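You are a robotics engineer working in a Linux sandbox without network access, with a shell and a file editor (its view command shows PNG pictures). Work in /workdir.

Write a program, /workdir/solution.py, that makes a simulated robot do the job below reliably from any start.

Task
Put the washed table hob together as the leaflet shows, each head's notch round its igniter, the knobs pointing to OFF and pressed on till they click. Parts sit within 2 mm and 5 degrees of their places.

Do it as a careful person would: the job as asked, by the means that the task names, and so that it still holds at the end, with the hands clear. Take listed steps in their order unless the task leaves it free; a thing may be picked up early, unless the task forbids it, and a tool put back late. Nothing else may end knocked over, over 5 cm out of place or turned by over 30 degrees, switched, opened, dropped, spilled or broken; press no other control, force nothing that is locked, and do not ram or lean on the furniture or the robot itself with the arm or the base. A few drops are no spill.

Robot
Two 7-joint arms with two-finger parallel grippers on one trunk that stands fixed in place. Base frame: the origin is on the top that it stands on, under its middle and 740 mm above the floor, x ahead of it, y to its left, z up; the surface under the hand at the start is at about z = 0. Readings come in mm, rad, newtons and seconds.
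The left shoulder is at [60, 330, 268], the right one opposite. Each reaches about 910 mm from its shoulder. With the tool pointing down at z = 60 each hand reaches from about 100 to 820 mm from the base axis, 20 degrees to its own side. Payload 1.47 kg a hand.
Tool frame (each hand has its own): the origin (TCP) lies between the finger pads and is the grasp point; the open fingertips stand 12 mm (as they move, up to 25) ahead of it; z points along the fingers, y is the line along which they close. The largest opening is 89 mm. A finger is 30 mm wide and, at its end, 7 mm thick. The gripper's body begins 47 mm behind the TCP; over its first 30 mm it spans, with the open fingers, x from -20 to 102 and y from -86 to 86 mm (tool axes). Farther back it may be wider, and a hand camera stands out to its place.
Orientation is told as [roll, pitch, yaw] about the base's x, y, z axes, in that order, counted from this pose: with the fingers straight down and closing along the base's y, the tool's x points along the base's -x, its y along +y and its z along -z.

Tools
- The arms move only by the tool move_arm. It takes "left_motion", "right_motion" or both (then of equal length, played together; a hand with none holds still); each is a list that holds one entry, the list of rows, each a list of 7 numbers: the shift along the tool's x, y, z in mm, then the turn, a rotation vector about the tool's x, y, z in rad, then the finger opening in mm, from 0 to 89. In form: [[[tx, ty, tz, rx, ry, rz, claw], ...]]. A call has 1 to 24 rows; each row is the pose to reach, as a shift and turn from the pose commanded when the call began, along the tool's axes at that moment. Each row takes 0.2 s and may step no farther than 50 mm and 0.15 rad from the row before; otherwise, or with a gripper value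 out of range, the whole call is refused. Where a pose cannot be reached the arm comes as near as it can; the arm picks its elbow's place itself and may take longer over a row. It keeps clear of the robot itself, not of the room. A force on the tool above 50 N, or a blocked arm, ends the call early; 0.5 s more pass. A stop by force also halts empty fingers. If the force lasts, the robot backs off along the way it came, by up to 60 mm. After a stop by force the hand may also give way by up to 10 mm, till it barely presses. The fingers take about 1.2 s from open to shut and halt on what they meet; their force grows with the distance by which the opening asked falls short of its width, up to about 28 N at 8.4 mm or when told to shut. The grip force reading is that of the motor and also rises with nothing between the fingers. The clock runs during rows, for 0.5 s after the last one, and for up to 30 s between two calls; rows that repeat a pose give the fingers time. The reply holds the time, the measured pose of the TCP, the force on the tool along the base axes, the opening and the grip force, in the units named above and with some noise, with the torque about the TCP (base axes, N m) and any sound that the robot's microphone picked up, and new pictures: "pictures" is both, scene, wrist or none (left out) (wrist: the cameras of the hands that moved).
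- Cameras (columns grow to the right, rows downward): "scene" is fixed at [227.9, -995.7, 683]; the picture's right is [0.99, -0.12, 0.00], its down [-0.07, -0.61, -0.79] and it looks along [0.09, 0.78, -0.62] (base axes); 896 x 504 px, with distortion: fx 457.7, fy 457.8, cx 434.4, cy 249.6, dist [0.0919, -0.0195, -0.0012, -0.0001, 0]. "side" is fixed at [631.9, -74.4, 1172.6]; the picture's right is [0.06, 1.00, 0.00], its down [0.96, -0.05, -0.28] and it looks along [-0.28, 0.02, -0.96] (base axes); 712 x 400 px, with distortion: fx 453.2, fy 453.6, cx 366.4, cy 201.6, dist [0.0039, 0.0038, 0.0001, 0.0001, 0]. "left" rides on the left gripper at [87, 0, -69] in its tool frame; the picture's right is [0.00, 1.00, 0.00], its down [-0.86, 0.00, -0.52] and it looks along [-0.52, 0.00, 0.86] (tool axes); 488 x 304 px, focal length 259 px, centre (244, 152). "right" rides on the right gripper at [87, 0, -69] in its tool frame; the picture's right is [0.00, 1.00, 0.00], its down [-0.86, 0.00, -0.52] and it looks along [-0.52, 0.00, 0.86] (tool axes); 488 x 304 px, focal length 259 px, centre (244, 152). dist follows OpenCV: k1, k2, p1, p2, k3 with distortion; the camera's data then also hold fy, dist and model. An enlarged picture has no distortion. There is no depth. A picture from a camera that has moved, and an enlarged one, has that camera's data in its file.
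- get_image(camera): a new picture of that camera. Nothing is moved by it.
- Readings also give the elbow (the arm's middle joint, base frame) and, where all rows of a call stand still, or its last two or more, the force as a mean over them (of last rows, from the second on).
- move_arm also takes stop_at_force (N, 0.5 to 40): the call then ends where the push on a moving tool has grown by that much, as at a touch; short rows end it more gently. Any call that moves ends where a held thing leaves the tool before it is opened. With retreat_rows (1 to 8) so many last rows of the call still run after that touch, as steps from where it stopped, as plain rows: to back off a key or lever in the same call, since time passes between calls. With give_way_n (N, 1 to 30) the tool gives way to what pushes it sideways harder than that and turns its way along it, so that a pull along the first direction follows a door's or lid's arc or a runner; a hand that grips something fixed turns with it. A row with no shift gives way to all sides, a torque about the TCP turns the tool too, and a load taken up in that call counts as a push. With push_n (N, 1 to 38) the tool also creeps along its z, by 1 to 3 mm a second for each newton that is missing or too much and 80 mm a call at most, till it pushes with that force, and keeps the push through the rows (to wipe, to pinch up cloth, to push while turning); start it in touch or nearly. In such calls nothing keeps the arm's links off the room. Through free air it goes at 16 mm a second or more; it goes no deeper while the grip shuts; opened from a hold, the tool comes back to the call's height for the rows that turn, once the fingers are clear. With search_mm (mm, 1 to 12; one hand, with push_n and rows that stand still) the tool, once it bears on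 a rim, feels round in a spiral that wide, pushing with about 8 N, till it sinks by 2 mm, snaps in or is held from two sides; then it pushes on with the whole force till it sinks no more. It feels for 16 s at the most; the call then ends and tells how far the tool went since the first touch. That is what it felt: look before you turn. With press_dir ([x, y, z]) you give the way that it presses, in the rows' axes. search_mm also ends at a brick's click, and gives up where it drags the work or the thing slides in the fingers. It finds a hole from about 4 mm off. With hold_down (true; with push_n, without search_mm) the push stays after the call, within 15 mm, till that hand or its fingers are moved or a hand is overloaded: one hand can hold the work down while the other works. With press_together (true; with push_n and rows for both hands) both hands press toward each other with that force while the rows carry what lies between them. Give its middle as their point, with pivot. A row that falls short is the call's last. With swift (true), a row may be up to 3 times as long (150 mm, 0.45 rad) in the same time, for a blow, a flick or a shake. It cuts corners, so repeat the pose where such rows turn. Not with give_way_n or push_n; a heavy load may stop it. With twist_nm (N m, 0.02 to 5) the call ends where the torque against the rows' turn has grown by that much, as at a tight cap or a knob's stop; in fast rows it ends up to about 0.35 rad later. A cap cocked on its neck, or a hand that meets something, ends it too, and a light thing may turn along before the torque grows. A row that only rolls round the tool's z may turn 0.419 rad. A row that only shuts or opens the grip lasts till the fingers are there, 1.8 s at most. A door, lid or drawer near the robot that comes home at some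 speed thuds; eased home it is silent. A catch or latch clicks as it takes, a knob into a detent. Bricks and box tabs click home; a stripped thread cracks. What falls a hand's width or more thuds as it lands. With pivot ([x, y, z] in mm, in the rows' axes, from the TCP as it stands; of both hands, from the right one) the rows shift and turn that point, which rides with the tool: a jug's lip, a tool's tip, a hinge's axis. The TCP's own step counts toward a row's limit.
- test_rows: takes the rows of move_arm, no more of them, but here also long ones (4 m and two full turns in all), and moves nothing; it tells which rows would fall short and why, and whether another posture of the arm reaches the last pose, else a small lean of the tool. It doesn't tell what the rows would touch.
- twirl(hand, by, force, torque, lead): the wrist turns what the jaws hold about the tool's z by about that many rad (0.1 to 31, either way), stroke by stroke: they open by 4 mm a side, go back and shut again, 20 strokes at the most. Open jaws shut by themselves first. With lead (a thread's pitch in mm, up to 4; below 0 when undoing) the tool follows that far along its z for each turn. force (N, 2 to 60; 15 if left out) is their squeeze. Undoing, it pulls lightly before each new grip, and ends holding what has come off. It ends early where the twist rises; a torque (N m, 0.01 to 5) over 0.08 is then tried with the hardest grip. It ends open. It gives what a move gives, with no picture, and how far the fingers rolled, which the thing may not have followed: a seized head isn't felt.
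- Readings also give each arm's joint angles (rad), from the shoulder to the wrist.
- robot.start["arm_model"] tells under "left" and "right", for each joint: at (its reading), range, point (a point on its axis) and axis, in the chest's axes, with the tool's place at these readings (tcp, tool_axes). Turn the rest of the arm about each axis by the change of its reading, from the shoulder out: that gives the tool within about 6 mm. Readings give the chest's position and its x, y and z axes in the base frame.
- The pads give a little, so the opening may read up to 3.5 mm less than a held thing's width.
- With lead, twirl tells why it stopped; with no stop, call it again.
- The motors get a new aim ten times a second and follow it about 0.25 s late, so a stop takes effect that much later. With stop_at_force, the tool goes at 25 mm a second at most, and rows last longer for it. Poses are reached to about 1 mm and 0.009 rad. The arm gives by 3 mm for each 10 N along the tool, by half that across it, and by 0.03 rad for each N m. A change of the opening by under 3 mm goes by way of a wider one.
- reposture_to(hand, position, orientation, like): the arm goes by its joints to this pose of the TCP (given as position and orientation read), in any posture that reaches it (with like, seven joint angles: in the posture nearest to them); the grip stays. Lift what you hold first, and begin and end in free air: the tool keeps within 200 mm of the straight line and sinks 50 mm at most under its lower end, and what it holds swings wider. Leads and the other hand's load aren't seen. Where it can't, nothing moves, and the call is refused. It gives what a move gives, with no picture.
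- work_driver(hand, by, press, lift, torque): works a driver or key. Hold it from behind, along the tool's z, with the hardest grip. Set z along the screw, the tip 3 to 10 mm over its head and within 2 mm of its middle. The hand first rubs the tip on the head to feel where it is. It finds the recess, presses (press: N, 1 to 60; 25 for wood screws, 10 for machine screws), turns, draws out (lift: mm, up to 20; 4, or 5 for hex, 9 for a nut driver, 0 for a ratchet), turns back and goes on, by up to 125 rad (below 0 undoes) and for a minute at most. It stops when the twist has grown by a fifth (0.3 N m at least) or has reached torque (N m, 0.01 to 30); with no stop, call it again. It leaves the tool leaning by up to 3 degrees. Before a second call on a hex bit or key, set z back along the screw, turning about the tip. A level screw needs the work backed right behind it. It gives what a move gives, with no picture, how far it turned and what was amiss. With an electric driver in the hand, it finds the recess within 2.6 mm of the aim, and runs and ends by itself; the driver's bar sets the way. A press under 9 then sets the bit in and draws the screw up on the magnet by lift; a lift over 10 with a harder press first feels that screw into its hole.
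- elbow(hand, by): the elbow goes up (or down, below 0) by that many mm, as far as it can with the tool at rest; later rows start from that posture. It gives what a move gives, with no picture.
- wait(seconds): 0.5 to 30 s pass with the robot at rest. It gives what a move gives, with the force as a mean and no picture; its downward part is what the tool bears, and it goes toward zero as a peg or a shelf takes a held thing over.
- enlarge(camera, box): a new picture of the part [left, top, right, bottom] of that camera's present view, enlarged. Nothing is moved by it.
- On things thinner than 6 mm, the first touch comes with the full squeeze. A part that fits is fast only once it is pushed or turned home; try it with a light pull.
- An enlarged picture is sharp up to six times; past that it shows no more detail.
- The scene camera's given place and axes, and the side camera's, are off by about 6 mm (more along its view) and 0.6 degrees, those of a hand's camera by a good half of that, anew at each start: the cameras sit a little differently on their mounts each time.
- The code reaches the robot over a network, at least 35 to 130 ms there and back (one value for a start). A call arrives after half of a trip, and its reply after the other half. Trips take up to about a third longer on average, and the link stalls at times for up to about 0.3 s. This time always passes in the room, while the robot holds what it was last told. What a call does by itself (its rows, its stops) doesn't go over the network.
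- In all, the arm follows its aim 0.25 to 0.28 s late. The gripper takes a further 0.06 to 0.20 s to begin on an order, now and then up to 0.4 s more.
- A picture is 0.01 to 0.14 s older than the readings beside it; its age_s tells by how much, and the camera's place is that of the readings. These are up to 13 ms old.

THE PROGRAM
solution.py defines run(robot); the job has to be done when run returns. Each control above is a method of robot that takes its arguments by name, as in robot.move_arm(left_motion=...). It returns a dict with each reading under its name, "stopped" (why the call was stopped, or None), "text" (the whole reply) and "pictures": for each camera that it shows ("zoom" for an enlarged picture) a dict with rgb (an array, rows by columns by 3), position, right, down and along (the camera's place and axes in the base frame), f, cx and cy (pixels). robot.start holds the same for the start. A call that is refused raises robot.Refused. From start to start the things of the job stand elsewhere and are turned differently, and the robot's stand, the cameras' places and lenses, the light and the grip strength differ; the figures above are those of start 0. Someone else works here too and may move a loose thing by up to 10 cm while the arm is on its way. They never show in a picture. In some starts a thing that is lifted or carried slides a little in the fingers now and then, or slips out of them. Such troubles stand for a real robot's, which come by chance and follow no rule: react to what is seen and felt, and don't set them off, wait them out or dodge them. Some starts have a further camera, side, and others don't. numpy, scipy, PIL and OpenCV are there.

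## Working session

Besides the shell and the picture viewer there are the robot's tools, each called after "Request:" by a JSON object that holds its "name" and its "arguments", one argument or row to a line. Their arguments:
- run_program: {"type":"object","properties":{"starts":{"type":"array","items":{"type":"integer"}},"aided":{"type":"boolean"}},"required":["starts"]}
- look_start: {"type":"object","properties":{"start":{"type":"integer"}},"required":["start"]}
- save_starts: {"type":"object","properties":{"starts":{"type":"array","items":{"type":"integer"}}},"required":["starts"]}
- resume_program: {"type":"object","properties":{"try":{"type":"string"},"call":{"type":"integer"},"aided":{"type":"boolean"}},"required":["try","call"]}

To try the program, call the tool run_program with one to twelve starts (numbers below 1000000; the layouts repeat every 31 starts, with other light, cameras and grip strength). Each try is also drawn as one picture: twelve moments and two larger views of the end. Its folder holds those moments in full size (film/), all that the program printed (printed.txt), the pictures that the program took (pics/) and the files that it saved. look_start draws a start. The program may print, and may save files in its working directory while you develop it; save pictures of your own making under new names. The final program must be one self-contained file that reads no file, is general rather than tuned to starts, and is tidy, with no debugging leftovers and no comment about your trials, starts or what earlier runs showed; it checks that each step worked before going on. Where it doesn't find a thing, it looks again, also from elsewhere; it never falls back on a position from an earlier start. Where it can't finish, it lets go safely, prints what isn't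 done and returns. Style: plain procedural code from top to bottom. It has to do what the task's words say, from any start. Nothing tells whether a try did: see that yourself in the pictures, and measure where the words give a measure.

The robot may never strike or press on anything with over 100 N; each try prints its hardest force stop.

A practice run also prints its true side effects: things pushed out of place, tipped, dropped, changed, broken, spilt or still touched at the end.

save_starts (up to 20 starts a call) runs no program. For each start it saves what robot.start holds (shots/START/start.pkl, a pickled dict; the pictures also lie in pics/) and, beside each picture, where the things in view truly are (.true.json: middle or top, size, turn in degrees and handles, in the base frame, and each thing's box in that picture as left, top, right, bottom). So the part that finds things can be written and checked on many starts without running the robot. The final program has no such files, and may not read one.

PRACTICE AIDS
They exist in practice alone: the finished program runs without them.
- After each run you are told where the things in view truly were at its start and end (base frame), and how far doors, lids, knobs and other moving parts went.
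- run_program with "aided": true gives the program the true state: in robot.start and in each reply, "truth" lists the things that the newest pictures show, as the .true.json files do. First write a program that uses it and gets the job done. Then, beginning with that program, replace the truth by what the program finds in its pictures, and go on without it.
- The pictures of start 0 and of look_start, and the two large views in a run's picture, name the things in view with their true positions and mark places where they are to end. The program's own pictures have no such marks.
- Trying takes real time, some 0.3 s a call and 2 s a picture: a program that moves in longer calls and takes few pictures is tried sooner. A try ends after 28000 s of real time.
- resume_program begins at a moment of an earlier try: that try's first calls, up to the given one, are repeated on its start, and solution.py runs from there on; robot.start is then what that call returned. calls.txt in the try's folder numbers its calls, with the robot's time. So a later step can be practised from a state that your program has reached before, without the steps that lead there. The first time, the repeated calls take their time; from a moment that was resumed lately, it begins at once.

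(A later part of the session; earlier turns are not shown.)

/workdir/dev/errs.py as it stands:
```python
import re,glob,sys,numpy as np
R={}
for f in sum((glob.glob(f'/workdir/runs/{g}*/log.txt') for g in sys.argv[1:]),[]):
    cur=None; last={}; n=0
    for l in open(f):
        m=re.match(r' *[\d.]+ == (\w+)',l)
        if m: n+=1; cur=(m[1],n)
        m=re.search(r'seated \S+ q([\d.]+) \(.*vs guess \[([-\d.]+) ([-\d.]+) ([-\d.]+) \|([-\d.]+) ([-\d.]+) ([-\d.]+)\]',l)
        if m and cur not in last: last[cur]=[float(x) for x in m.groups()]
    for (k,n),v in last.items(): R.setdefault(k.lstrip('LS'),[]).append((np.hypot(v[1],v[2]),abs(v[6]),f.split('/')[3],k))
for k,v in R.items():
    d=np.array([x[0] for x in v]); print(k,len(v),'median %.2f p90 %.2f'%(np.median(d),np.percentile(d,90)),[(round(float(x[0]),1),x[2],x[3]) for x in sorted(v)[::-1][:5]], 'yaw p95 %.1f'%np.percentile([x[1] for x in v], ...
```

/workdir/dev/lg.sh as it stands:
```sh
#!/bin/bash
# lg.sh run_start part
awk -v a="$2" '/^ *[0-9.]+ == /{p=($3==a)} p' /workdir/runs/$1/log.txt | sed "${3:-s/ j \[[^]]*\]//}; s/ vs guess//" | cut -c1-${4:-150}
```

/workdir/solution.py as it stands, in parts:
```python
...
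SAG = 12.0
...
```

```bash
cd /workdir; python3 dev/errs.py 031 2>&1 | tail -12; grep -c "SAG" solution.py; cp -r src src_v9
```

```text
dish 8 median 0.75 p90 1.00 [(1.0, '031_start220', 'Ldish'), (1.0, '031_start218', 'Ldish'), (1.0, '031_start251', 'Ldish'), (0.8, '031_start249', 'Ldish'), (0.7, '031_start249', 'Sdish')] yaw p95 5.2
head 8 median 0.61 p90 0.74 [(0.8, '031_start251', 'Lhead'), (0.7, '031_start249', 'Lhead'), (0.7, '031_start249', 'Shead'), (0.6, '031_start220', 'Lhead'), (0.6, '031_start220', 'Shead')] yaw p95 1.1
ring 8 median 0.42 p90 0.64 [(0.7, '031_start249', 'Sring'), (0.6, '031_start218', 'Sring'), (0.5, '031_start220', 'Lring'), (0.4, '031_start251', 'Sring'), (0.4, '031_start251', 'Lring')] yaw p95 2.7
cap 8 median 0.63 p90 1.36 [(1.7, '031_start251', 'Lcap'), (1.2, '031_start251', 'Scap'), (0.8, '031_start220', 'Lcap'), (0.7, '031_start218', 'Scap'), (0.6, '031_start220', 'Scap')] yaw p95 0.5
support 8 median 0.59 p90 0.99 [(1.1, '031_start218', 'Lsupport'), (0.9, '031_start249', 'Lsupport'), (0.6, '031_start218', 'Ssupport'), (0.6, '031_start249', 'Ssupport'), (0.6, '031_start220', 'Lsupport')] yaw p95 0.9
knob 8 median 0.45 p90 0.67 [(0.8, '031_start218', 'knob'), (0.6, '031_start220', 'knob'), (0.5, '031_start218', 'knob'), (0.4, '031_start249', 'knob'), (0.4, '031_start251', 'knob')] yaw p95 0.4
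2
```

Request:
{"name": "run_program", "arguments": {
  "starts": [224,225,226,227,228,229,230,231,232,233,234,235]
}}

```text
start 224: the program ran to its end; ended at 621 s after 515 calls; force stops 0; side effects: none; picture: runs/032_start224/film.png
truly, at the start (base frame, mm): table hob body middle [344.0, -250.0, 40.0], turned -90.0 degrees; large spill dish middle [163.0, 48.0, 8.0], turned -80.0 degrees; large burner head middle [423.0, -698.0, 12.0], turned 41.0 degrees; large flame ring middle [322.0, 179.0, 6.0], turned -53.0 degrees; large burner cap middle [604.0, -524.0, 8.0], turned 115.0 degrees; large pan support middle [409.0, -574.0, 28.0], turned -90.0 degrees; small spill dish middle [127.0, -541.0, 8.0], turned 57.0 degrees; small burner head middle [624.0, 22.0, 12.0], turned 98.0 degrees; small flame ring middle [197.0, -726.0, 6.0], turned 3.0 degrees; small burner cap middle [155.0, 195.0, 8.0], turned 146.0 degrees; small pan support middle [439.0, 28.0, 28.0], turned -97.0 degrees; hob knob middle [441.0, 139.0, 14.0], turned -4.0 degrees; hob knob middle [542.0, -723.0, 14.0], turned 101.0 degrees; table hob leaflet middle [649.0, -248.0, 133.0], turned -90.0 degrees
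truly, at the end (base frame, mm): table hob body middle [344.0, -250.0, 40.0], turned -90.0 degrees; large spill dish middle [363.0, -166.0, 70.0], turned -126.0 degrees; large burner head middle [363.0, -165.0, 75.0], turned -90.0 degrees; large flame ring middle [362.0, -165.0, 88.0], turned -83.0 degrees; large burner cap middle [363.0, -165.0, 96.0], turned -134.0 degrees; large pan support middle [363.0, -165.0, 90.0], turned -90.0 degrees; small spill dish middle [363.0, -342.0, 70.0], turned 132.0 degrees; small burner head middle [364.0, -342.0, 75.0], turned -90.0 degrees; small flame ring middle [364.0, -343.0, 88.0], turned 62.0 degrees; small burner cap middle [363.0, -342.0, 96.0], turned 41.0 degrees; small pan support middle [363.0, -342.0, 90.0], turned -90.0 degrees; hob knob middle [246.0, -165.0, 79.0], turned -90.0 degrees; hob knob middle [246.0, -342.0, 79.0], turned -90.0 degrees
The hob is put together.
relay:Shead SLIP:Shead search:Shead press:Shead Shead:3picks Lcap:2picks press:knob press:knob refusals 3

start 225: the program ran to its end; ended at 839 s after 589 calls; force stops 0; side effects: none; picture: runs/032_start225/film.png
truly, at the start (base frame, mm): table hob body middle [344.0, -150.0, 40.0], turned -90.0 degrees; large spill dish middle [213.0, 122.0, 8.0], turned -91.0 degrees; large burner head middle [618.0, -553.0, 12.0], turned 154.0 degrees; large flame ring middle [375.0, 319.0, 6.0], turned -117.0 degrees; large burner cap middle [153.0, -506.0, 8.0], turned -36.0 degrees; large pan support middle [438.0, -427.0, 28.0], turned -65.0 degrees; small spill dish middle [279.0, -442.0, 8.0], turned 1.0 degrees; small burner head middle [533.0, 290.0, 12.0], turned -143.0 degrees; small flame ring middle [249.0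, -569.0, 6.0], turned -7.0 degrees; small burner cap middle [260.0, 328.0, 8.0], turned -120.0 degrees; small pan support middle [471.0, 144.0, 28.0], turned -117.0 degrees; hob knob middle [112.0, 229.0, 14.0], turned 49.0 degrees; hob knob middle [463.0, -600.0, 14.0], turned 148.0 degrees
truly, at the end (base frame, mm): table hob body middle [344.0, -150.0, 40.0], turned -90.0 degrees; large spill dish middle [363.0, -64.0, 70.0], turned -106.0 degrees; large burner head middle [364.0, -65.0, 75.0], turned -89.0 degrees; large flame ring middle [363.0, -65.0, 88.0], turned -161.0 degrees; large burner cap middle [363.0, -65.0, 96.0], turned 69.0 degrees; large pan support middle [362.0, -65.0, 90.0], turned 0.0 degrees; small spill dish middle [363.0, -242.0, 70.0], turned 45.0 degrees; small burner head middle [363.0, -242.0, 75.0], turned -90.0 degrees; small flame ring middle [363.0, -241.0, 88.0], turned 69.0 degrees; small burner cap middle [364.0, -242.0, 96.0], turned -105.0 degrees; small pan support middle [363.0, -242.0, 90.0], turned 180.0 degrees; hob knob middle [246.0, -65.0, 79.0], turned -90.0 degrees; hob knob middle [246.0, -242.0, 79.0], turned -90.0 degrees
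The hob is put together.
search:Ldish Ldish:2picks repost repost noroute:Scap Scap:2picks press:knob relay:knob press:knob knob:2picks refusals 0

start 226: the program ran to its end; ended at 844 s after 623 calls; force stops 0; side effects: none; picture: runs/032_start226/film.png
truly, at the start (base frame, mm): table hob body middle [269.0, -76.0, 40.0], turned -179.0 degrees; large spill dish middle [288.0, 195.0, 8.0], turned -56.0 degrees; large burner head middle [176.0, -543.0, 12.0], turned 43.0 degrees; large flame ring middle [300.0, 421.0, 6.0], turned -22.0 degrees; large burner cap middle [404.0, -587.0, 8.0], turned 69.0 degrees; large pan support middle [476.0, -391.0, 28.0], turned -65.0 degrees; small spill dish middle [280.0, -318.0, 8.0], turned -100.0 degrees; small burner head middle [530.0, 63.0, 12.0], turned -12.0 degrees; small flame ring middle [136.0, -430.0, 6.0], turned -144.0 degrees; small burner cap middle [50.0, 220.0, 8.0], turned -149.0 degrees; small pan support middle [483.0, 184.0, 28.0], turned -114.0 degrees; hob knob middle [456.0, 409.0, 14.0], turned 45.0 degrees; hob knob middle [609.0, -545.0, 14.0], turned 82.0 degrees; table hob leaflet middle [687.0, -86.0, 133.0], turned -89.0 degrees
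truly, at the end (base frame, mm): table hob body middle [269.0, -76.0, 40.0], turned -179.0 degrees; large spill dish middle [354.0, -95.0, 70.0], turned -85.0 degrees; large burner head middle [354.0, -95.0, 75.0], turned -180.0 degrees; large flame ring middle [353.0, -94.0, 88.0], turned -97.0 degrees; large burner cap middle [353.0, -95.0, 96.0], turned 144.0 degrees; large pan support middle [355.0, -94.0, 90.0], turned 1.0 degrees; small spill dish middle [177.0, -97.0, 70.0], turned -41.0 degrees; small burner head middle [177.0, -96.0, 75.0], turned -179.0 degrees; small flame ring middle [176.0, -96.0, 88.0], turned -23.0 degrees; small burner cap middle [177.0, -96.0, 96.0], turned -89.0 degrees; small pan support middle [177.0, -96.0, 90.0], turned -90.0 degrees; hob knob middle [176.0, 20.0, 79.0], turned -179.0 degrees; hob knob middle [353.0, 23.0, 79.0], turned -180.0 degrees
The hob is put together.
press:Shead SLIP:Lcap search:Lcap SLIP:Lcap insp:t178 search:Lcap tip:Lcap insp:None insp:t178 search:Lcap tip:Lcap search:Lcap SLIP:Lcap search:Lcap Lcap:6picks SLIP:knob search:knob knob:2picks refusals 0

start 227: the program ran to its end; ended at 602 s after 478 calls; force stops 0; side effects: none; picture: runs/032_start227/film.png
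truly, at the start (base frame, mm): table hob body middle [294.0, -150.0, 40.0], turned -90.0 degrees; large spill dish middle [168.0, 118.0, 8.0], turned -3.0 degrees; large burner head middle [543.0, -476.0, 12.0], turned -79.0 degrees; large flame ring middle [334.0, 198.0, 6.0], turned -158.0 degrees; large burner cap middle [477.0, -623.0, 8.0], turned -105.0 degrees; large pan support middle [393.0, -412.0, 28.0], turned 88.0 degrees; small spill dish middle [226.0, -409.0, 8.0], turned -102.0 degrees; small burner head middle [372.0, 289.0, 12.0], turned -18.0 degrees; small flame ring middle [204.0, -622.0, 6.0], turned -146.0 degrees; small burner cap middle [243.0, 233.0, 8.0], turned 146.0 degrees; small pan support middle [490.0, 149.0, 28.0], turned 86.0 degrees; hob knob middle [473.0, 258.0, 14.0], turned 80.0 degrees; hob knob middle [335.0, -623.0, 14.0], turned 156.0 degrees; table hob leaflet middle [601.0, -203.0, 133.0], turned -88.0 degrees
truly, at the end (base frame, mm): table hob body middle [294.0, -150.0, 40.0], turned -90.0 degrees; large spill dish middle [314.0, -65.0, 70.0], turned -34.0 degrees; large burner head middle [314.0, -65.0, 75.0], turned -90.0 degrees; large flame ring middle [313.0, -66.0, 88.0], turned 171.0 degrees; large burner cap middle [313.0, -65.0, 96.0], turned -30.0 degrees; large pan support middle [314.0, -64.0, 90.0], turned -180.0 degrees; small spill dish middle [314.0, -242.0, 70.0], turned -103.0 degrees; small burner head middle [314.0, -242.0, 75.0], turned -89.0 degrees; small flame ring middle [313.0, -242.0, 88.0], turned -56.0 degrees; small burner cap middle [313.0, -243.0, 96.0], turned 101.0 degrees; small pan support middle [314.0, -242.0, 90.0], turned 0.0 degrees; hob knob middle [196.0, -242.0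, 79.0], turned -91.0 degrees; hob knob middle [196.0, -65.0, 79.0], turned -90.0 degrees
The hob is put together.
press:Shead Lsupport:2picks press:knob refusals 0

start 228: the program ran to its end; ended at 569 s after 443 calls; force stops 0; side effects: none; picture: runs/032_start228/film.png
truly, at the start (base frame, mm): table hob body middle [354.0, 225.0, 40.0], turned 10.0 degrees; large spill dish middle [134.0, 497.0, 8.0], turned 117.0 degrees; large burner head middle [303.0, -307.0, 12.0], turned 159.0 degrees; large flame ring middle [305.0, 468.0, 6.0], turned -78.0 degrees; large burner cap middle [585.0, -294.0, 8.0], turned -174.0 degrees; large pan support middle [442.0, -145.0, 28.0], turned -68.0 degrees; small spill dish middle [204.0, -71.0, 8.0], turned -41.0 degrees; small burner head middle [564.0, 620.0, 12.0], turned 150.0 degrees; small flame ring middle [300.0, -219.0, 6.0], turned 108.0 degrees; small burner cap middle [316.0, 541.0, 8.0], turned -92.0 degrees; small pan support middle [472.0, 467.0, 28.0], turned 99.0 degrees; hob knob middle [633.0, 413.0, 14.0], turned 175.0 degrees; hob knob middle [356.0, 29.0, 14.0], turned -109.0 degrees; table hob leaflet middle [662.0, 81.0, 133.0], turned -90.0 degrees
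truly, at the end (base frame, mm): table hob body middle [354.0, 225.0, 40.0], turned 10.0 degrees; large spill dish middle [266.0, 229.0, 70.0], turned -9.0 degrees; large flame ring middle [266.0, 230.0, 88.0], turned -143.0 degrees; large burner cap middle [266.0, 229.0, 96.0], turned -119.0 degrees; large pan support middle [266.0, 229.0, 90.0], turned 10.0 degrees; small spill dish middle [441.0, 260.0, 70.0], turned 14.0 degrees; small burner head middle [441.0, 260.0, 75.0], turned 10.0 degrees; small burner cap middle [441.0, 260.0, 96.0], turned -142.0 degrees; small pan support middle [441.0, 260.0, 90.0], turned 100.0 degrees; hob knob middle [461.0, 145.0, 79.0], turned 10.0 degrees; hob knob middle [287.0, 114.0, 79.0], turned 10.0 degrees
The hob is put together.
repost press:knob repost refusals 0

start 229: the program ran to its end; ended at 663 s after 490 calls; force stops 0; side effects: none; picture: runs/032_start229/film.png
truly, at the start (base frame, mm): table hob body middle [269.0, -67.0, 40.0], turned -178.0 degrees; large spill dish middle [199.0, 195.0, 8.0], turned 28.0 degrees; large burner head middle [337.0, -567.0, 12.0], turned -155.0 degrees; large flame ring middle [370.0, 337.0, 6.0], turned 100.0 degrees; large burner cap middle [434.0, -482.0, 8.0], turned 141.0 degrees; large pan support middle [404.0, -335.0, 28.0], turned -80.0 degrees; small spill dish middle [236.0, -281.0, 8.0], turned 84.0 degrees; small burner head middle [496.0, 301.0, 12.0], turned -180.0 degrees; small flame ring middle [119.0, -409.0, 6.0], turned -163.0 degrees; small burner cap middle [380.0, 479.0, 8.0], turned 93.0 degrees; small pan support middle [463.0, 170.0, 28.0], turned -123.0 degrees; hob knob middle [608.0, 322.0, 14.0], turned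 -9.0 degrees; hob knob middle [506.0, 21.0, 14.0], turned -5.0 degrees; table hob leaflet middle [666.0, 32.0, 133.0], turned -87.0 degrees
truly, at the end (base frame, mm): table hob body middle [269.0, -67.0, 40.0], turned -178.0 degrees; large spill dish middle [355.0, -82.0, 70.0], turned -1.0 degrees; large burner head middle [355.0, -83.0, 75.0], turned -179.0 degrees; large flame ring middle [355.0, -83.0, 88.0], turned 37.0 degrees; large burner cap middle [355.0, -83.0, 96.0], turned -157.0 degrees; large pan support middle [355.0, -83.0, 90.0], turned -88.0 degrees; small spill dish middle [179.0, -89.0, 70.0], turned 176.0 degrees; small burner head middle [179.0, -89.0, 75.0], turned -178.0 degrees; small flame ring middle [179.0, -89.0, 88.0], turned -41.0 degrees; small burner cap middle [178.0, -89.0, 96.0], turned -10.0 degrees; small pan support middle [179.0, -88.0, 90.0], turned -88.0 degrees; hob knob middle [174.0, 28.0, 79.0], turned -179.0 degrees; hob knob middle [351.0, 34.0, 79.0], turned -178.0 degrees
The hob is put together.
press:Shead SLIP:knob search:knob knob:2picks repost refusals 0

start 230: the program ran to its end; ended at 530 s after 438 calls; force stops 0; side effects: none; picture: runs/032_start230/film.png
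truly, at the start (base frame, mm): table hob body middle [344.0, -250.0, 40.0], turned -90.0 degrees; large spill dish middle [271.0, 23.0, 8.0], turned -66.0 degrees; large burner head middle [378.0, -731.0, 12.0], turned -20.0 degrees; large flame ring middle [599.0, 40.0, 6.0], turned -98.0 degrees; large burner cap middle [648.0, -522.0, 8.0], turned 152.0 degrees; large pan support middle [450.0, -552.0, 28.0], turned -82.0 degrees; small spill dish middle [159.0, -682.0, 8.0], turned -118.0 degrees; small burner head middle [482.0, 287.0, 12.0], turned 124.0 degrees; small flame ring middle [147.0, -549.0, 6.0], turned -45.0 degrees; small burner cap middle [14.0, -137.0, 8.0], turned -161.0 degrees; small pan support middle [446.0, 23.0, 28.0], turned -117.0 degrees; hob knob middle [191.0, 145.0, 14.0], turned 159.0 degrees; hob knob middle [517.0, -280.0, 14.0], turned 107.0 degrees; table hob leaflet middle [659.0, -221.0, 133.0], turned -89.0 degrees
truly, at the end (base frame, mm): table hob body middle [344.0, -250.0, 40.0], turned -90.0 degrees; large spill dish middle [363.0, -165.0, 70.0], turned -96.0 degrees; large burner head middle [364.0, -165.0, 75.0], turned -90.0 degrees; large flame ring middle [363.0, -165.0, 88.0], turned 172.0 degrees; large burner cap middle [362.0, -165.0, 96.0], turned -149.0 degrees; large pan support middle [363.0, -165.0, 90.0], turned -90.0 degrees; small spill dish middle [363.0, -341.0, 70.0], turned -42.0 degrees; small burner head middle [363.0, -342.0, 75.0], turned -89.0 degrees; small flame ring middle [363.0, -342.0, 88.0], turned 29.0 degrees; small burner cap middle [363.0, -343.0, 96.0], turned 79.0 degrees; small pan support middle [363.0, -342.0, 90.0], turned -180.0 degrees; hob knob middle [246.0, -342.0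, 79.0], turned -90.0 degrees; hob knob middle [246.0, -165.0, 79.0], turned -89.0 degrees
The hob is put together.
repost refusals 0

start 231: the program ran to its end; ended at 624 s after 453 calls; force stops 0; side effects: none; picture: runs/032_start231/film.png
truly, at the start (base frame, mm): table hob body middle [344.0, -150.0, 40.0], turned -90.0 degrees; large spill dish middle [123.0, 121.0, 8.0], turned 75.0 degrees; large burner head middle [111.0, -557.0, 12.0], turned -47.0 degrees; large flame ring middle [631.0, 155.0, 6.0], turned -146.0 degrees; large burner cap middle [452.0, -396.0, 8.0], turned -75.0 degrees; large pan support middle [495.0, -591.0, 28.0], turned -170.0 degrees; small spill dish middle [292.0, -453.0, 8.0], turned -104.0 degrees; small burner head middle [450.0, 278.0, 12.0], turned -33.0 degrees; small flame ring middle [160.0, -402.0, 6.0], turned 86.0 degrees; small burner cap middle [358.0, 341.0, 8.0], turned -52.0 degrees; small pan support middle [424.0, 146.0, 28.0], turned 110.0 degrees; hob knob middle [242.0, 100.0, 14.0], turned -172.0 degrees; hob knob middle [371.0, -675.0, 14.0], turned -107.0 degrees; table hob leaflet middle [677.0, -194.0, 133.0], turned -91.0 degrees
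truly, at the end (base frame, mm): table hob body middle [344.0, -150.0, 40.0], turned -90.0 degrees; large spill dish middle [363.0, -65.0, 70.0], turned 105.0 degrees; large burner head middle [363.0, -65.0, 75.0], turned -90.0 degrees; large flame ring middle [363.0, -65.0, 88.0], turned -175.0 degrees; large burner cap middle [363.0, -65.0, 96.0], turned -12.0 degrees; large pan support middle [363.0, -65.0, 90.0], turned -90.0 degrees; small spill dish middle [363.0, -242.0, 70.0], turned -58.0 degrees; small burner head middle [363.0, -242.0, 75.0], turned -91.0 degrees; small flame ring middle [362.0, -242.0, 88.0], turned 146.0 degrees; small burner cap middle [362.0, -242.0, 96.0], turned -110.0 degrees; small pan support middle [362.0, -242.0, 90.0], turned 90.0 degrees; hob knob middle [246.0, -65.0, 79.0], turned -90.0 degrees; hob knob middle [246.0, -242.0, 79.0], turned -90.0 degrees
The hob is put together.
Lsupport:2picks press:knob refusals 0

start 232: the program ran to its end; ended at 697 s after 536 calls; force stops 0; side effects: none; picture: runs/032_start232/film.png
truly, at the start (base frame, mm): table hob body middle [307.0, -164.0, 40.0], turned -175.0 degrees; large spill dish middle [174.0, 180.0, 8.0], turned 56.0 degrees; large burner head middle [329.0, -586.0, 12.0], turned -81.0 degrees; large flame ring middle [426.0, 311.0, 6.0], turned -14.0 degrees; large burner cap middle [449.0, -581.0, 8.0], turned 3.0 degrees; large pan support middle [463.0, -417.0, 28.0], turned -91.0 degrees; small spill dish middle [213.0, -406.0, 8.0], turned -138.0 degrees; small burner head middle [544.0, 295.0, 12.0], turned -11.0 degrees; small flame ring middle [210.0, -639.0, 6.0], turned 78.0 degrees; small burner cap middle [166.0,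 35.0, 8.0], turned -82.0 degrees; small pan support middle [367.0, 164.0, 28.0], turned -78.0 degrees; hob knob middle [688.0, 122.0, 14.0], turned -156.0 degrees; hob knob middle [637.0, -416.0, 14.0], turned 23.0 degrees; table hob leaflet middle [686.0, -151.0, 133.0], turned -90.0 degrees
truly, at the end (base frame, mm): table hob body middle [307.0, -164.0, 40.0], turned -175.0 degrees; large spill dish middle [392.0, -175.0, 70.0], turned 32.0 degrees; large burner head middle [393.0, -176.0, 75.0], turned -175.0 degrees; large flame ring middle [393.0, -175.0, 88.0], turned -69.0 degrees; large burner cap middle [393.0, -175.0, 96.0], turned 54.0 degrees; large pan support middle [393.0, -175.0, 90.0], turned -85.0 degrees; small spill dish middle [217.0, -192.0, 70.0], turned -13.0 degrees; small burner head middle [217.0, -192.0, 75.0], turned -171.0 degrees; small flame ring middle [217.0, -192.0, 88.0], turned 173.0 degrees; small burner cap middle [217.0, -192.0, 96.0], turned -107.0 degrees; small pan support middle [217.0, -191.0, 90.0], turned -85.0 degrees; hob knob middle [382.0, -59.0, 79.0], turned -175.0 degrees; hob knob middle [206.0, -76.0, 79.0], turned -174.0 degrees
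The hob is put together.
SLIP:Sring search:Sring Sring:2picks relay:knob knob:3picks repost refusals 0

start 233: the program ran to its end; ended at 579 s after 433 calls; force stops 0; side effects: none; picture: runs/032_start233/film.png
truly, at the start (base frame, mm): table hob body middle [309.0, 78.0, 40.0], turned -3.0 degrees; large spill dish middle [216.0, 328.0, 8.0], turned -76.0 degrees; large burner head middle [283.0, -298.0, 12.0], turned 167.0 degrees; large flame ring middle [326.0, 547.0, 6.0], turned -53.0 degrees; large burner cap middle [702.0, -273.0, 8.0], turned -90.0 degrees; large pan support middle [422.0, -222.0, 28.0], turned -15.0 degrees; small spill dish middle [240.0, -160.0, 8.0], turned 92.0 degrees; small burner head middle [452.0, 512.0, 12.0], turned -128.0 degrees; small flame ring middle [567.0, -296.0, 6.0], turned 137.0 degrees; small burner cap middle [618.0, 478.0, 8.0], turned -78.0 degrees; small pan support middle [490.0, 346.0, 28.0], turned -115.0 degrees; hob knob middle [263.0, 467.0, 14.0], turned -84.0 degrees; hob knob middle [126.0, -223.0, 14.0], turned -68.0 degrees; table hob leaflet middle [686.0, 77.0, 133.0], turned -91.0 degrees
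truly, at the end (base frame, mm): table hob body middle [309.0, 78.0, 40.0], turned -3.0 degrees; large spill dish middle [226.0, 101.0, 70.0], turned 145.0 degrees; large burner head middle [225.0, 101.0, 75.0], turned -3.0 degrees; large flame ring middle [225.0, 100.0, 88.0], turned -146.0 degrees; large burner cap middle [225.0, 100.0, 96.0], turned 162.0 degrees; large pan support middle [225.0, 101.0, 90.0], turned -3.0 degrees; small spill dish middle [402.0, 92.0, 70.0], turned 134.0 degrees; small burner head middle [402.0, 93.0, 75.0], turned -3.0 degrees; small flame ring middle [402.0, 92.0, 88.0], turned -166.0 degrees; small burner cap middle [401.0, 92.0, 96.0], turned -126.0 degrees; small pan support middle [403.0, 91.0, 90.0], turned -93.0 degrees; hob knob middle [396.0, -25.0, 79.0], turned -3.0 degrees; hob knob middle [219.0, -16.0, 79.0], turned -4.0 degrees
The hob is put together.
press:knob refusals 0

start 234: the program ran to its end; ended at 708 s after 542 calls; force stops 0; side effects: none; picture: runs/032_start234/film.png
truly, at the start (base frame, mm): table hob body middle [344.0, -100.0, 40.0], turned -90.0 degrees; large spill dish middle [274.0, 174.0, 8.0], turned -79.0 degrees; large burner head middle [440.0, -520.0, 12.0], turned -86.0 degrees; large flame ring middle [327.0, 337.0, 6.0], turned 80.0 degrees; large burner cap middle [678.0, -370.0, 8.0], turned 14.0 degrees; large pan support middle [432.0, -387.0, 28.0], turned -178.0 degrees; small spill dish middle [231.0, -434.0, 8.0], turned 73.0 degrees; small burner head middle [302.0, 407.0, 12.0], turned 178.0 degrees; small flame ring middle [341.0, -538.0, 6.0], turned 104.0 degrees; small burner cap middle [87.0, 132.0, 8.0], turned 21.0 degrees;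 small pan support middle [464.0, 206.0, 28.0], turned -100.0 degrees; hob knob middle [581.0, 261.0, 14.0], turned 144.0 degrees; hob knob middle [239.0, -584.0, 14.0], turned -173.0 degrees; table hob leaflet middle [656.0, -46.0, 133.0], turned -87.0 degrees
truly, at the end (base frame, mm): table hob body middle [344.0, -100.0, 40.0], turned -90.0 degrees; large spill dish middle [362.0, -15.0, 70.0], turned -109.0 degrees; large burner head middle [363.0, -15.0, 75.0], turned -90.0 degrees; large flame ring middle [363.0, -15.0, 88.0], turned 20.0 degrees; large burner cap middle [363.0, -16.0, 96.0], turned 29.0 degrees; large pan support middle [363.0, -15.0, 90.0], turned -90.0 degrees; small spill dish middle [363.0, -192.0, 70.0], turned 119.0 degrees; small burner head middle [363.0, -192.0, 75.0], turned -90.0 degrees; small flame ring middle [363.0, -192.0, 88.0], turned 164.0 degrees; small burner cap middle [362.0, -192.0, 96.0], turned 159.0 degrees; small pan support middle [363.0, -192.0, 90.0], turned -180.0 degrees; hob knob middle [246.0, -15.0, 79.0], turned -90.0 degrees; hob knob middle [246.0, -192.0, 79.0], turned -90.0 degrees
The hob is put together.
SLIP:Scap insp:t178 search:Scap tip:Scap search:Scap Scap:3picks Ssupport:2picks repost refusals 0

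start 235: the program ran to its end; ended at 816 s after 626 calls; force stops 0; side effects: none; picture: runs/032_start235/film.png
truly, at the start (base frame, mm): table hob body middle [344.0, 0.0, 40.0], turned -90.0 degrees; large spill dish middle [288.0, 270.0, 8.0], turned -65.0 degrees; large burner head middle [215.0, -376.0, 12.0], turned -54.0 degrees; large flame ring middle [478.0, 416.0, 6.0], turned 168.0 degrees; large burner cap middle [416.0, -478.0, 8.0], turned 173.0 degrees; large pan support middle [626.0, -378.0, 28.0], turned -141.0 degrees; small spill dish middle [141.0, -210.0, 8.0], turned 101.0 degrees; small burner head middle [116.0, 143.0, 12.0], turned 30.0 degrees; small flame ring middle [363.0, -293.0, 6.0], turned 104.0 degrees; small burner cap middle [336.0, 490.0, 8.0], turned 101.0 degrees; small pan support middle [451.0, 279.0, 28.0], turned -102.0 degrees; hob knob middle [526.0, 168.0, 14.0], turned -173.0 degrees; hob knob middle [371.0, -374.0, 14.0], turned 79.0 degrees; table hob leaflet middle [662.0, 10.0, 133.0], turned -89.0 degrees
truly, at the end (base frame, mm): table hob body middle [344.0, 0.0, 40.0], turned -90.0 degrees; large spill dish middle [363.0, 85.0, 70.0], turned -110.0 degrees; large burner head middle [363.0, 85.0, 75.0], turned -89.0 degrees; large flame ring middle [363.0, 85.0, 88.0], turned 108.0 degrees; large burner cap middle [363.0, 85.0, 96.0], turned -112.0 degrees; large pan support middle [364.0, 85.0, 90.0], turned -91.0 degrees; small spill dish middle [363.0, -92.0, 70.0], turned 146.0 degrees; small burner head middle [363.0, -92.0, 75.0], turned -90.0 degrees; small flame ring middle [362.0, -92.0, 88.0], turned 163.0 degrees; small burner cap middle [363.0, -92.0, 96.0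], turned 14.0 degrees; small pan support middle [363.0, -93.0, 90.0], turned -180.0 degrees; hob knob middle [246.0, 85.0, 79.0], turned -90.0 degrees; hob knob middle [246.0, -92.0, 79.0], turned -90.0 degrees
The hob is put together.
repost search:Sdish Sdish:2picks relay:Lhead Lhead:2picks SLIP:Lcap search:Lcap Lcap:2picks Scap:2picks SLIP:Lsupport search:Lsupport Lsupport:2picks Ssupport:2picks press:knob press:knob refusals 2
```

```bash
cd /workdir; dev/lg.sh 032_start228 Lhead | head -12; dev/lg.sh 032_start228 Sring | head -12; dev/lg.sh 032_start232 Shead | head -12; grep -h "noroute\|no route" runs/032_start225/log.txt | cut -c1-260; grep -n "repost" runs/032_start2{25,28}/log.txt | cut -c1-170; ls runs/032_start228/film
```

```text
 204.4 == Lhead (305.4,-307.2,-0.0 y70.4 t0.0)
 204.4    bare bare006Lsupport.png scene 0.35 (441.7,-145.1,-0.0 y21.7 t0.0)
 204.4  plan left seat cost2.3 w56 (306.4,-304.3,34.3 y-109.6 t19.0) roll314-> (267.1,226.2,97.3 y100.1 t19.0) roll140
 212.5   standing s043.pkl q0.84 (303.4,-306.5,0.0 y69.4 t0.0) [0.0 2.2 0.0 |-0.0 -0.0 -1.0]
 221.3   pick True w 56.1
 227.9   held s045.pkl q0.85 w 56.1 slide(tool) [-0.7 -0.4 0.2 |0.2 -0.1 0.1]
 233.2   lowered short -0.0 xy err [ 0.2 -0.2] F [-0.7 -0.1  0.5] w 56.1
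 233.2   lowered short 0.0 xy err [ 0.24 -0.21] F [-0.7 -0.1  0.5] centred 0.0s True
 236.5   seated s046.pkl q0.91 (267.0,228.8,63.0 y-79.6 t0.0) [0.6 0.4 0.0 |-0.0 0.0 0.4]
 296.0 == Sring (299.5,-219.0,-0.0 y-0.0 t0.0)
 296.0    bare bare012Lsupport.png scene 0.33 (441.7,-145.1,-0.0 y21.7 t0.0)
 296.0  plan left seat cost0.8 w43 (301.2,-220.0,27.8 y150.0 t10.0) roll214-> (442.7,260.6,109.8 y-169.9 t10.0) roll198
 303.5   standing s055.pkl q0.91 (300.5,-219.2,0.0 y0.9 t0.0) [1.0 -0.2 0.0 |0.0 -0.0 0.9]
 312.4   pick True w 43.0
 318.6   held s057.pkl q0.96 w 43.0 slide(tool) [-0.7 0.7 0.1 |0.2 -0.4 -0.0]
 323.7   lowered short -0.3 xy err [ 0.4 -0.2] F [-0.1  0.2  0.2] w 43.0
 323.7   lowered short 0.0 xy err [ 0.35 -0.22] F [-0.1  0.2  0.2] centred 0.0s True
 327.2   seated s058.pkl q0.75 (441.8,260.7,82.0 y40.1 t0.0) [1.1 -0.3 0.0 |0.0 -0.0 -0.0]
 242.1 == Shead (544.1,294.1,-0.0 y-104.1 t0.0)
 242.1  plan right seat cost4.0 w45 (542.9,289.2,36.3 y75.9 t27.0) roll28-> (216.4,-186.9,99.3 y-84.5 t27.0) roll215
 250.5   standing s047.pkl q0.70 (543.7,294.6,0.0 y-101.6 t0.0) [-0.4 -0.5 0.0 |-0.0 0.0 2.4]
 259.2   pick True w 44.8
 266.4   held s049.pkl q0.71 w 44.4 slide(tool) [1.8 0.4 1.2 |-1.8 0.6 -2.9]
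 271.4   lowered short 0.3 xy err [0.6 0.4] F [-0.3  0.5  0.8] w 44.4
 273.9   lowered short 0.0 xy err [0.38 0.19] F [-0.2  0.   0.4] centred 2.5s True
 277.4   seated s050.pkl q0.81 (217.5,-192.3,63.0 y99.0 t0.0) [-0.5 -0.7 0.0 |-0.0 0.0 3.5]
 277.4  plan right seat cost1.7 w45 (217.5,-192.3,95.9 y-81.0 t0.0) roll238-> (216.8,-191.9,95.9 y-84.5 t0.0) roll234
 280.5   seated s051.pkl q0.79 (217.3,-192.2,63.0 y98.7 t0.0) [0.2 0.2 0.0 |-0.0 -0.0 -0.2]
 584.9    no route left (302.0,-126.1,128.0 y141.6 t0.3) (363.1,-242.1,144.9 y135.0 t0.0) every row is in reach
 839.3 END search:Ldish Ldish:2picks repost repost noroute:Scap Scap:2picks press:knob relay:knob press:knob knob:2picks
runs/032_start225/log.txt:77: 481.1   reposture left True [-3.1, 1.0, 2.2, 1.9, -0.8, 1.8, 0.7] [-1.5, -0.3, -0.0, 2.0, -0.0, 1.4, 0.0]
runs/032_start225/log.txt:96: 560.1   reposture right True [-3.0, 1.0, 2.2, 1.9, -0.8, 1.8, 0.8] [-1.5, -0.3, -0.0, 2.0, -0.0, 1.4, 0.0]
runs/032_start225/log.txt:165: 839.3 END search:Ldish Ldish:2picks repost repost noroute:Scap Scap:2picks press:knob relay:knob press:knob knob:2picks
runs/032_start228/log.txt:18: 144.0   reposture right True [-3.1, 1.0, 2.2, 1.9, -0.8, 1.8, 0.7] [-1.5, -0.3, -0.0, 2.0, -0.0, 1.4, 0.0]
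runs/032_start228/log.txt:126: 526.4   reposture right True [-3.0, 1.0, 2.2, 1.9, -0.8, 1.9, 0.8] [-1.5, -0.3, -0.0, 2.0, -0.0, 1.4, 0.0]
runs/032_start228/log.txt:136: 569.3 END repost press:knob repost
00_0s.png
01_23s.png
02_47s.png
03_79s.png
04_104s.png
05_140s.png
06_176s.png
07_226s.png
08_290s.png
09_380s.png
10_473s.png
11_569s.png
```

View /workdir/runs/032_start228/film.png

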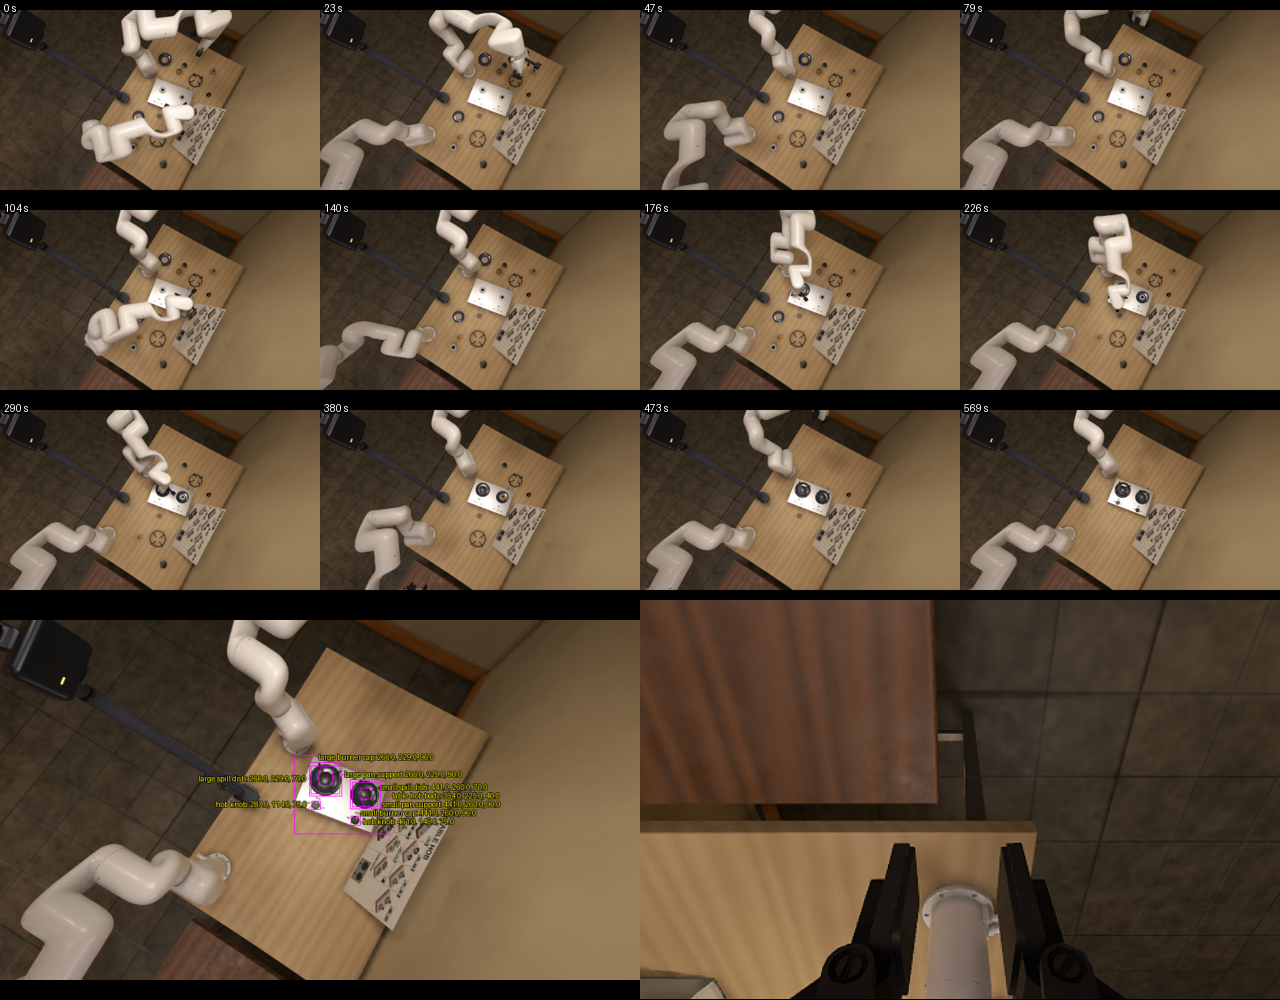

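```bash
cd /workdir; dev/lg.sh 032_start225 Scap 's/xxx//' 260 | head -24; for r in 029 030 031 032; do echo $r $(cat runs/${r}_*/log.txt | grep -c "  reposture") $(ls -d runs/${r}_* | wc -l); done; cat runs/029_*/log.txt runs/030_*/log.txt | grep "  reposture" | cut -c1-120 | head -8; grep -h "^ *[0-9.]* *! " runs/032_*/log.txt | grep -v "snap\|out of reach, approached as far as the arm can': 'row 1'}" | cut -c1-230 | head -20
```

```text
 545.3 == Scap (261.1,328.2,0.0 y-0.0 t0.0)
 556.6    ! right (64.0,-719.3,344.3 y89.7 t0.3) w 73.7 F [0.4 0.2 0.4] None {'right hand out of reach, approached as far as the arm can': 'row 1'}
 556.6    elbow right 1.1s [-2.8, 1.2, 2.3, 1.9, -1.0, 2.0, 0.9] [-3.0, 1.0, 2.2, 1.9, -0.8, 1.8, 0.8] z 395.3 450.2 tool [-0.2 0.2 -0.8 |-0.1 -0.1 -0.1]
 560.1   reposture right True [-3.0, 1.0, 2.2, 1.9, -0.8, 1.8, 0.8] [-1.5, -0.3, -0.0, 2.0, -0.0, 1.4, 0.0]
 560.1  plan left j [-1.5, -0.3, -0.0, 2.0, -0.0, 1.4, 0.0] seat cost1.1 w45 (261.1,328.2,29.9 y-165.0 t0.0) roll196-> (363.1,-242.1,117.9 y135.0 t0.0) roll197
 567.9    ! left (261.3,330.3,110.6 y-165.1 t0.2) w 62.3 F [0.  0.2 0.2] None {'left hand out of reach, approached as far as the arm can': 'row 1'}
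 567.9    elbow left 1.3s [-0.5, -1.0, 0.6, 3.1, 0.6, 1.1, -0.2] [-0.2, -0.9, 0.2, 3.1, 0.2, 1.0, 0.1] z 452.7 484.7 tool [-0.0 -0.2 0.0 |0.0 0.1 -0.0]
 567.9   standing s079.pkl q0.99 (260.3,328.8,0.0 y-0.0 t0.0) [-0.8 0.6 0.0 |-0.0 0.0 -0.0]
 578.2   pick True w 44.4 j [0.8, -1.1, -1.3, 3.1, -1.2, 1.1, 1.0]
 584.9    ! left (302.0,-126.1,128.0 y141.6 t0.3) w 44.4 F [ 0.1 -0.3 -0.9] None {'left hand out of reach, approached as far as the arm can': 'row 5 (row 5: joint 1 at its end (1 is at the shoulder); short by 20.0 mm and 0.017 rad)'}
 584.9    no route left (302.0,-126.1,128.0 y141.6 t0.3) (363.1,-242.1,144.9 y135.0 t0.0) every row is in reach
 596.1   lowered short 0.2 xy err [0.6 0.5] F [-0.4 -1.2  1. ] w 44.4 j [0.9, -1.4, -1.5, 3.1, -1.4, 1.4, 1.1]
 599.6   standing s081.pkl q0.96 (260.5,330.0,0.0 y-0.1 t0.0) [-0.4 0.6 0.0 |-0.0 0.0 0.0]
 610.0    ! left (61.2,720.0,345.1 y-90.0 t0.1) w 62.8 F [ 0.2  0.1 -0.1] None {'left hand out of reach, approached as far as the arm can': 'row 1'}
 610.0    elbow left 2.0s [0.4, -1.4, -0.8, 1.9, -1.1, 2.2, 1.0] [-0.8, -0.4, -0.6, 2.0, -0.2, 1.5, 0.2] z 363.8 554.5 tool [-0.7 0.7 0.1 |0.0 0.0 0.1]
 610.0  plan right j [-1.5, -0.3, -0.0, 2.0, -0.0, 1.4, 0.0] seat cost2.3 w45 (264.9,327.4,33.3 y149.9 t27.0) roll87-> (368.0,-243.4,121.3 y165.0 t27.0) roll157
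 627.5    ! right (295.9,309.9,106.1 y149.7 t27.1) w 62.9 F [0.8 0.  0.2] None {'right hand out of reach, approached as far as the arm can': 'row 1'}
 627.5    elbow right 1.3s [0.6, 1.0, 0.8, 1.2, -0.2, 1.1, 1.7] [0.8, 0.9, 0.4, 1.2, 0.2, 1.1, 1.5] z 391.9 413.8 tool [0.0 -0.2 -0.5 |-0.0 -0.1 -0.1]
 627.5   standing s082.pkl q0.75 (259.8,329.8,0.0 y-0.1 t0.0) [-0.7 -0.1 0.0 |0.0 0.0 0.0]
 636.7   pick True w 44.6 j [0.9, 1.0, 0.4, 1.2, 0.2, 0.9, 1.5]
 643.8   held s084.pkl q0.84 w 44.6 slide(tool) [-0.2 -0.7 0.1 |-0.1 -0.2 0.0]
 649.2   lowered short 0.1 xy err [0.1 0.5] F [-0.2 -0.2  0. ] w 44.6 j [0.0, 0.0, 0.1, 2.4, 0.2, 1.2, 0.3]
 651.5   lowered short 0.0 xy err [-0.2  0.1] F [-0.4  0.4  1. ] centred 2.3s False
 655.3   seated s085.pkl q0.90 (363.9,-242.1,88.0 y14.8 t0.0) [0.8 -0.2 -0.0 |-0.0 0.0 -0.2]
029 14 12
030 8 12
031 1 4
032 9 12
 406.0   reposture right True [-3.1, 1.2, 2.4, 2.1, -0.8, 2.0, 0.9] [-1.5, -0.6, -0.0, 2.2, -0.0, 1.5, 0.0]
 655.1   reposture left True [-3.1, 1.2, 2.4, 2.1, -0.8, 2.0, 1.0] [-1.5, -0.6, -0.0, 2.2, -0.0, 1.5, 0.0]
 569.0   reposture left True [-3.1, 1.2, 2.4, 2.1, -0.8, 2.0, 1.0] [-1.5, -0.6, -0.0, 2.2, -0.0, 1.5, 0.0]
  32.0   reposture left True [1.0, 0.6, -2.8, 2.2, 0.2, 1.6, -0.3] [-1.5, -0.6, -0.0, 2.2, -0.0, 1.5, 0.0]
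 141.6   reposture right True [-3.1, 1.2, 2.4, 2.1, -0.8, 2.0, 0.9] [-1.5, -0.6, -0.0, 2.2, -0.0, 1.5, 0.0]
 139.2   reposture right True [-3.1, 1.2, 2.4, 2.1, -0.8, 2.0, 1.0] [-1.5, -0.6, -0.0, 2.2, -0.0, 1.5, 0.0]
 413.0   reposture left True [-3.0, 1.2, 2.4, 2.1, -0.8, 2.0, 1.0] [-1.5, -0.6, -0.0, 2.2, -0.0, 1.5, 0.0]
 572.1   reposture left True [-3.0, 1.2, 2.4, 2.1, -0.8, 2.0, 1.0] [-1.5, -0.6, -0.0, 2.2, -0.0, 1.5, 0.0]
 256.9    ! right (331.7,-251.9,126.5 y72.4 t0.2) w 5.5 F [-0.1  0.7 -0.4] stopped in row 22 (right hand): the held thing left the tool; the commanded pose is now the measured one {}
 300.9    ! right (361.1,-342.2,97.8 y14.3 t1.1) w 44.9 F [-2.26 -0.01  5.54] stopped in row 8 (right hand): it sank and bears again, or is held from two sides; the commanded pose is now t {}
 454.3    ! right (171.5,165.8,112.5 y-60.5 t18.9) w 61.9 F [ 0.  -0.3  0.5] None {'right hand out of reach, approached as far as the arm can': 'row 7 (row 7: the arm would meet the other arm; short by 4.0 mm and 0.017 rad)'}
 584.9    ! left (302.0,-126.1,128.0 y141.6 t0.3) w 44.4 F [ 0.1 -0.3 -0.9] None {'left hand out of reach, approached as far as the arm can': 'row 5 (row 5: joint 1 at its end (1 is at the shoulder); short by 20.0 mm and 0.017 rad
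 816.3    ! left (245.4,-65.3,130.8 y-176.3 t0.2) w 12.0 F [-0.4  1.1 -1.1] None {'heard': 'pop'}
 249.5    ! right (177.6,-96.4,95.4 y-89.7 t0.7) w 45.0 F [-0.61 -1.2   6.85] stopped in row 8 (right hand): it sank and bears again, or is held from two sides; the commanded pose is now t {}
 368.7    ! right (348.5,-433.3,45.0 y169.2 t0.5) w 0.0 F [ 0.5 -0.7  0.7] stopped in row 8 (right hand): the held thing left the tool; the commanded pose is now the measured one {}
 400.0    ! right (355.9,-168.1,140.6 y-144.3 t0.5) w 12.8 F [0.3 0.3 0.5] stopped in row 20 (right hand): the held thing left the tool; the commanded pose is now the measured one {}
 520.9    ! right (359.3,-259.5,77.4 y-162.2 t0.3) w 0.0 F [-0.4  0.2 -0.1] stopped in row 11 (right hand): the held thing left the tool; the commanded pose is now the measured one {}
 724.2    ! left (330.6,268.1,55.2 y-120.5 t0.3) w 0.0 F [ 1.  -0.2 -1. ] stopped in row 13 (left hand): the held thing left the tool; the commanded pose is now the measured one {}
 252.9    ! left (314.7,-241.6,97.3 y-0.7 t9.9) w 44.8 F [-1.44  2.4   5.08] stopped in row 8 (left hand): it sank and bears again, or is held from two sides; the commanded pose is now th {}
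 263.7    ! right (178.8,-92.0,107.0 y-89.2 t20.7) w 45.1 F [0.1 0.1 0.4] None {'right hand out of reach, approached as far as the arm can': "row 3 (row 3: the arm would meet the robot's body; short by 4.0 mm and 0.0 rad)"}
 264.7    ! right (178.8,-92.1,107.0 y-89.2 t20.7) w 45.1 F [ 0.2 -0.6  0. ] None {'right hand out of reach, approached as far as the arm can': "row 2 (row 2: the arm would meet the robot's body; short by 5.0 mm and 0.0 rad)"}
 265.5    ! right (178.8,-92.1,107.0 y-89.2 t20.7) w 45.1 F [ 0.6 -1.  -0.3] None {'right hand out of reach, approached as far as the arm can': "row 1 (row 1: the arm would meet the robot's body; short by 4.0 mm and 0.0 rad)"}
 274.6    ! right (178.2,-92.6,102.7 y-89.2 t20.2) w 45.1 F [-0.11 -0.7  -0.33] None {'right hand out of reach, approached as far as the arm can': "row 1, 2, 3, 4, 5, 6, 7, 8 (row 1: the arm would meet the robot's body; short by 0
 537.1    ! left (223.0,103.3,107.9 y108.4 t0.9) w 0.0 F [ 0.8 -2.5  4.7] stopped in row 3 (left hand): the held thing left the tool; the commanded pose is now the measured one {}
 352.3    ! right (257.4,-490.5,42.2 y133.7 t0.7) w 0.2 F [-0.3 -0.4  0.4] stopped in row 9 (right hand): the held thing left the tool; the commanded pose is now the measured one {}
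 404.7    ! left (236.4,-84.5,111.6 y129.4 t10.3) w 8.8 F [1.6 0.8 0.4] stopped in row 14 (left hand): the held thing left the tool; the commanded pose is now the measured one {}
 468.7    ! right (475.0,-326.3,44.6 y-173.0 t0.3) w 0.0 F [-0.1  3.5  0.4] stopped in row 10 (right hand): the held thing left the tool; the commanded pose is now the measured one {}
 617.1    ! right (496.6,-198.8,146.9 y147.8 t0.4) w 0.3 F [-1.7  2.2 -1.3] stopped in row 11 (right hand): the held thing left the tool; the commanded pose is now the measured one {}
```

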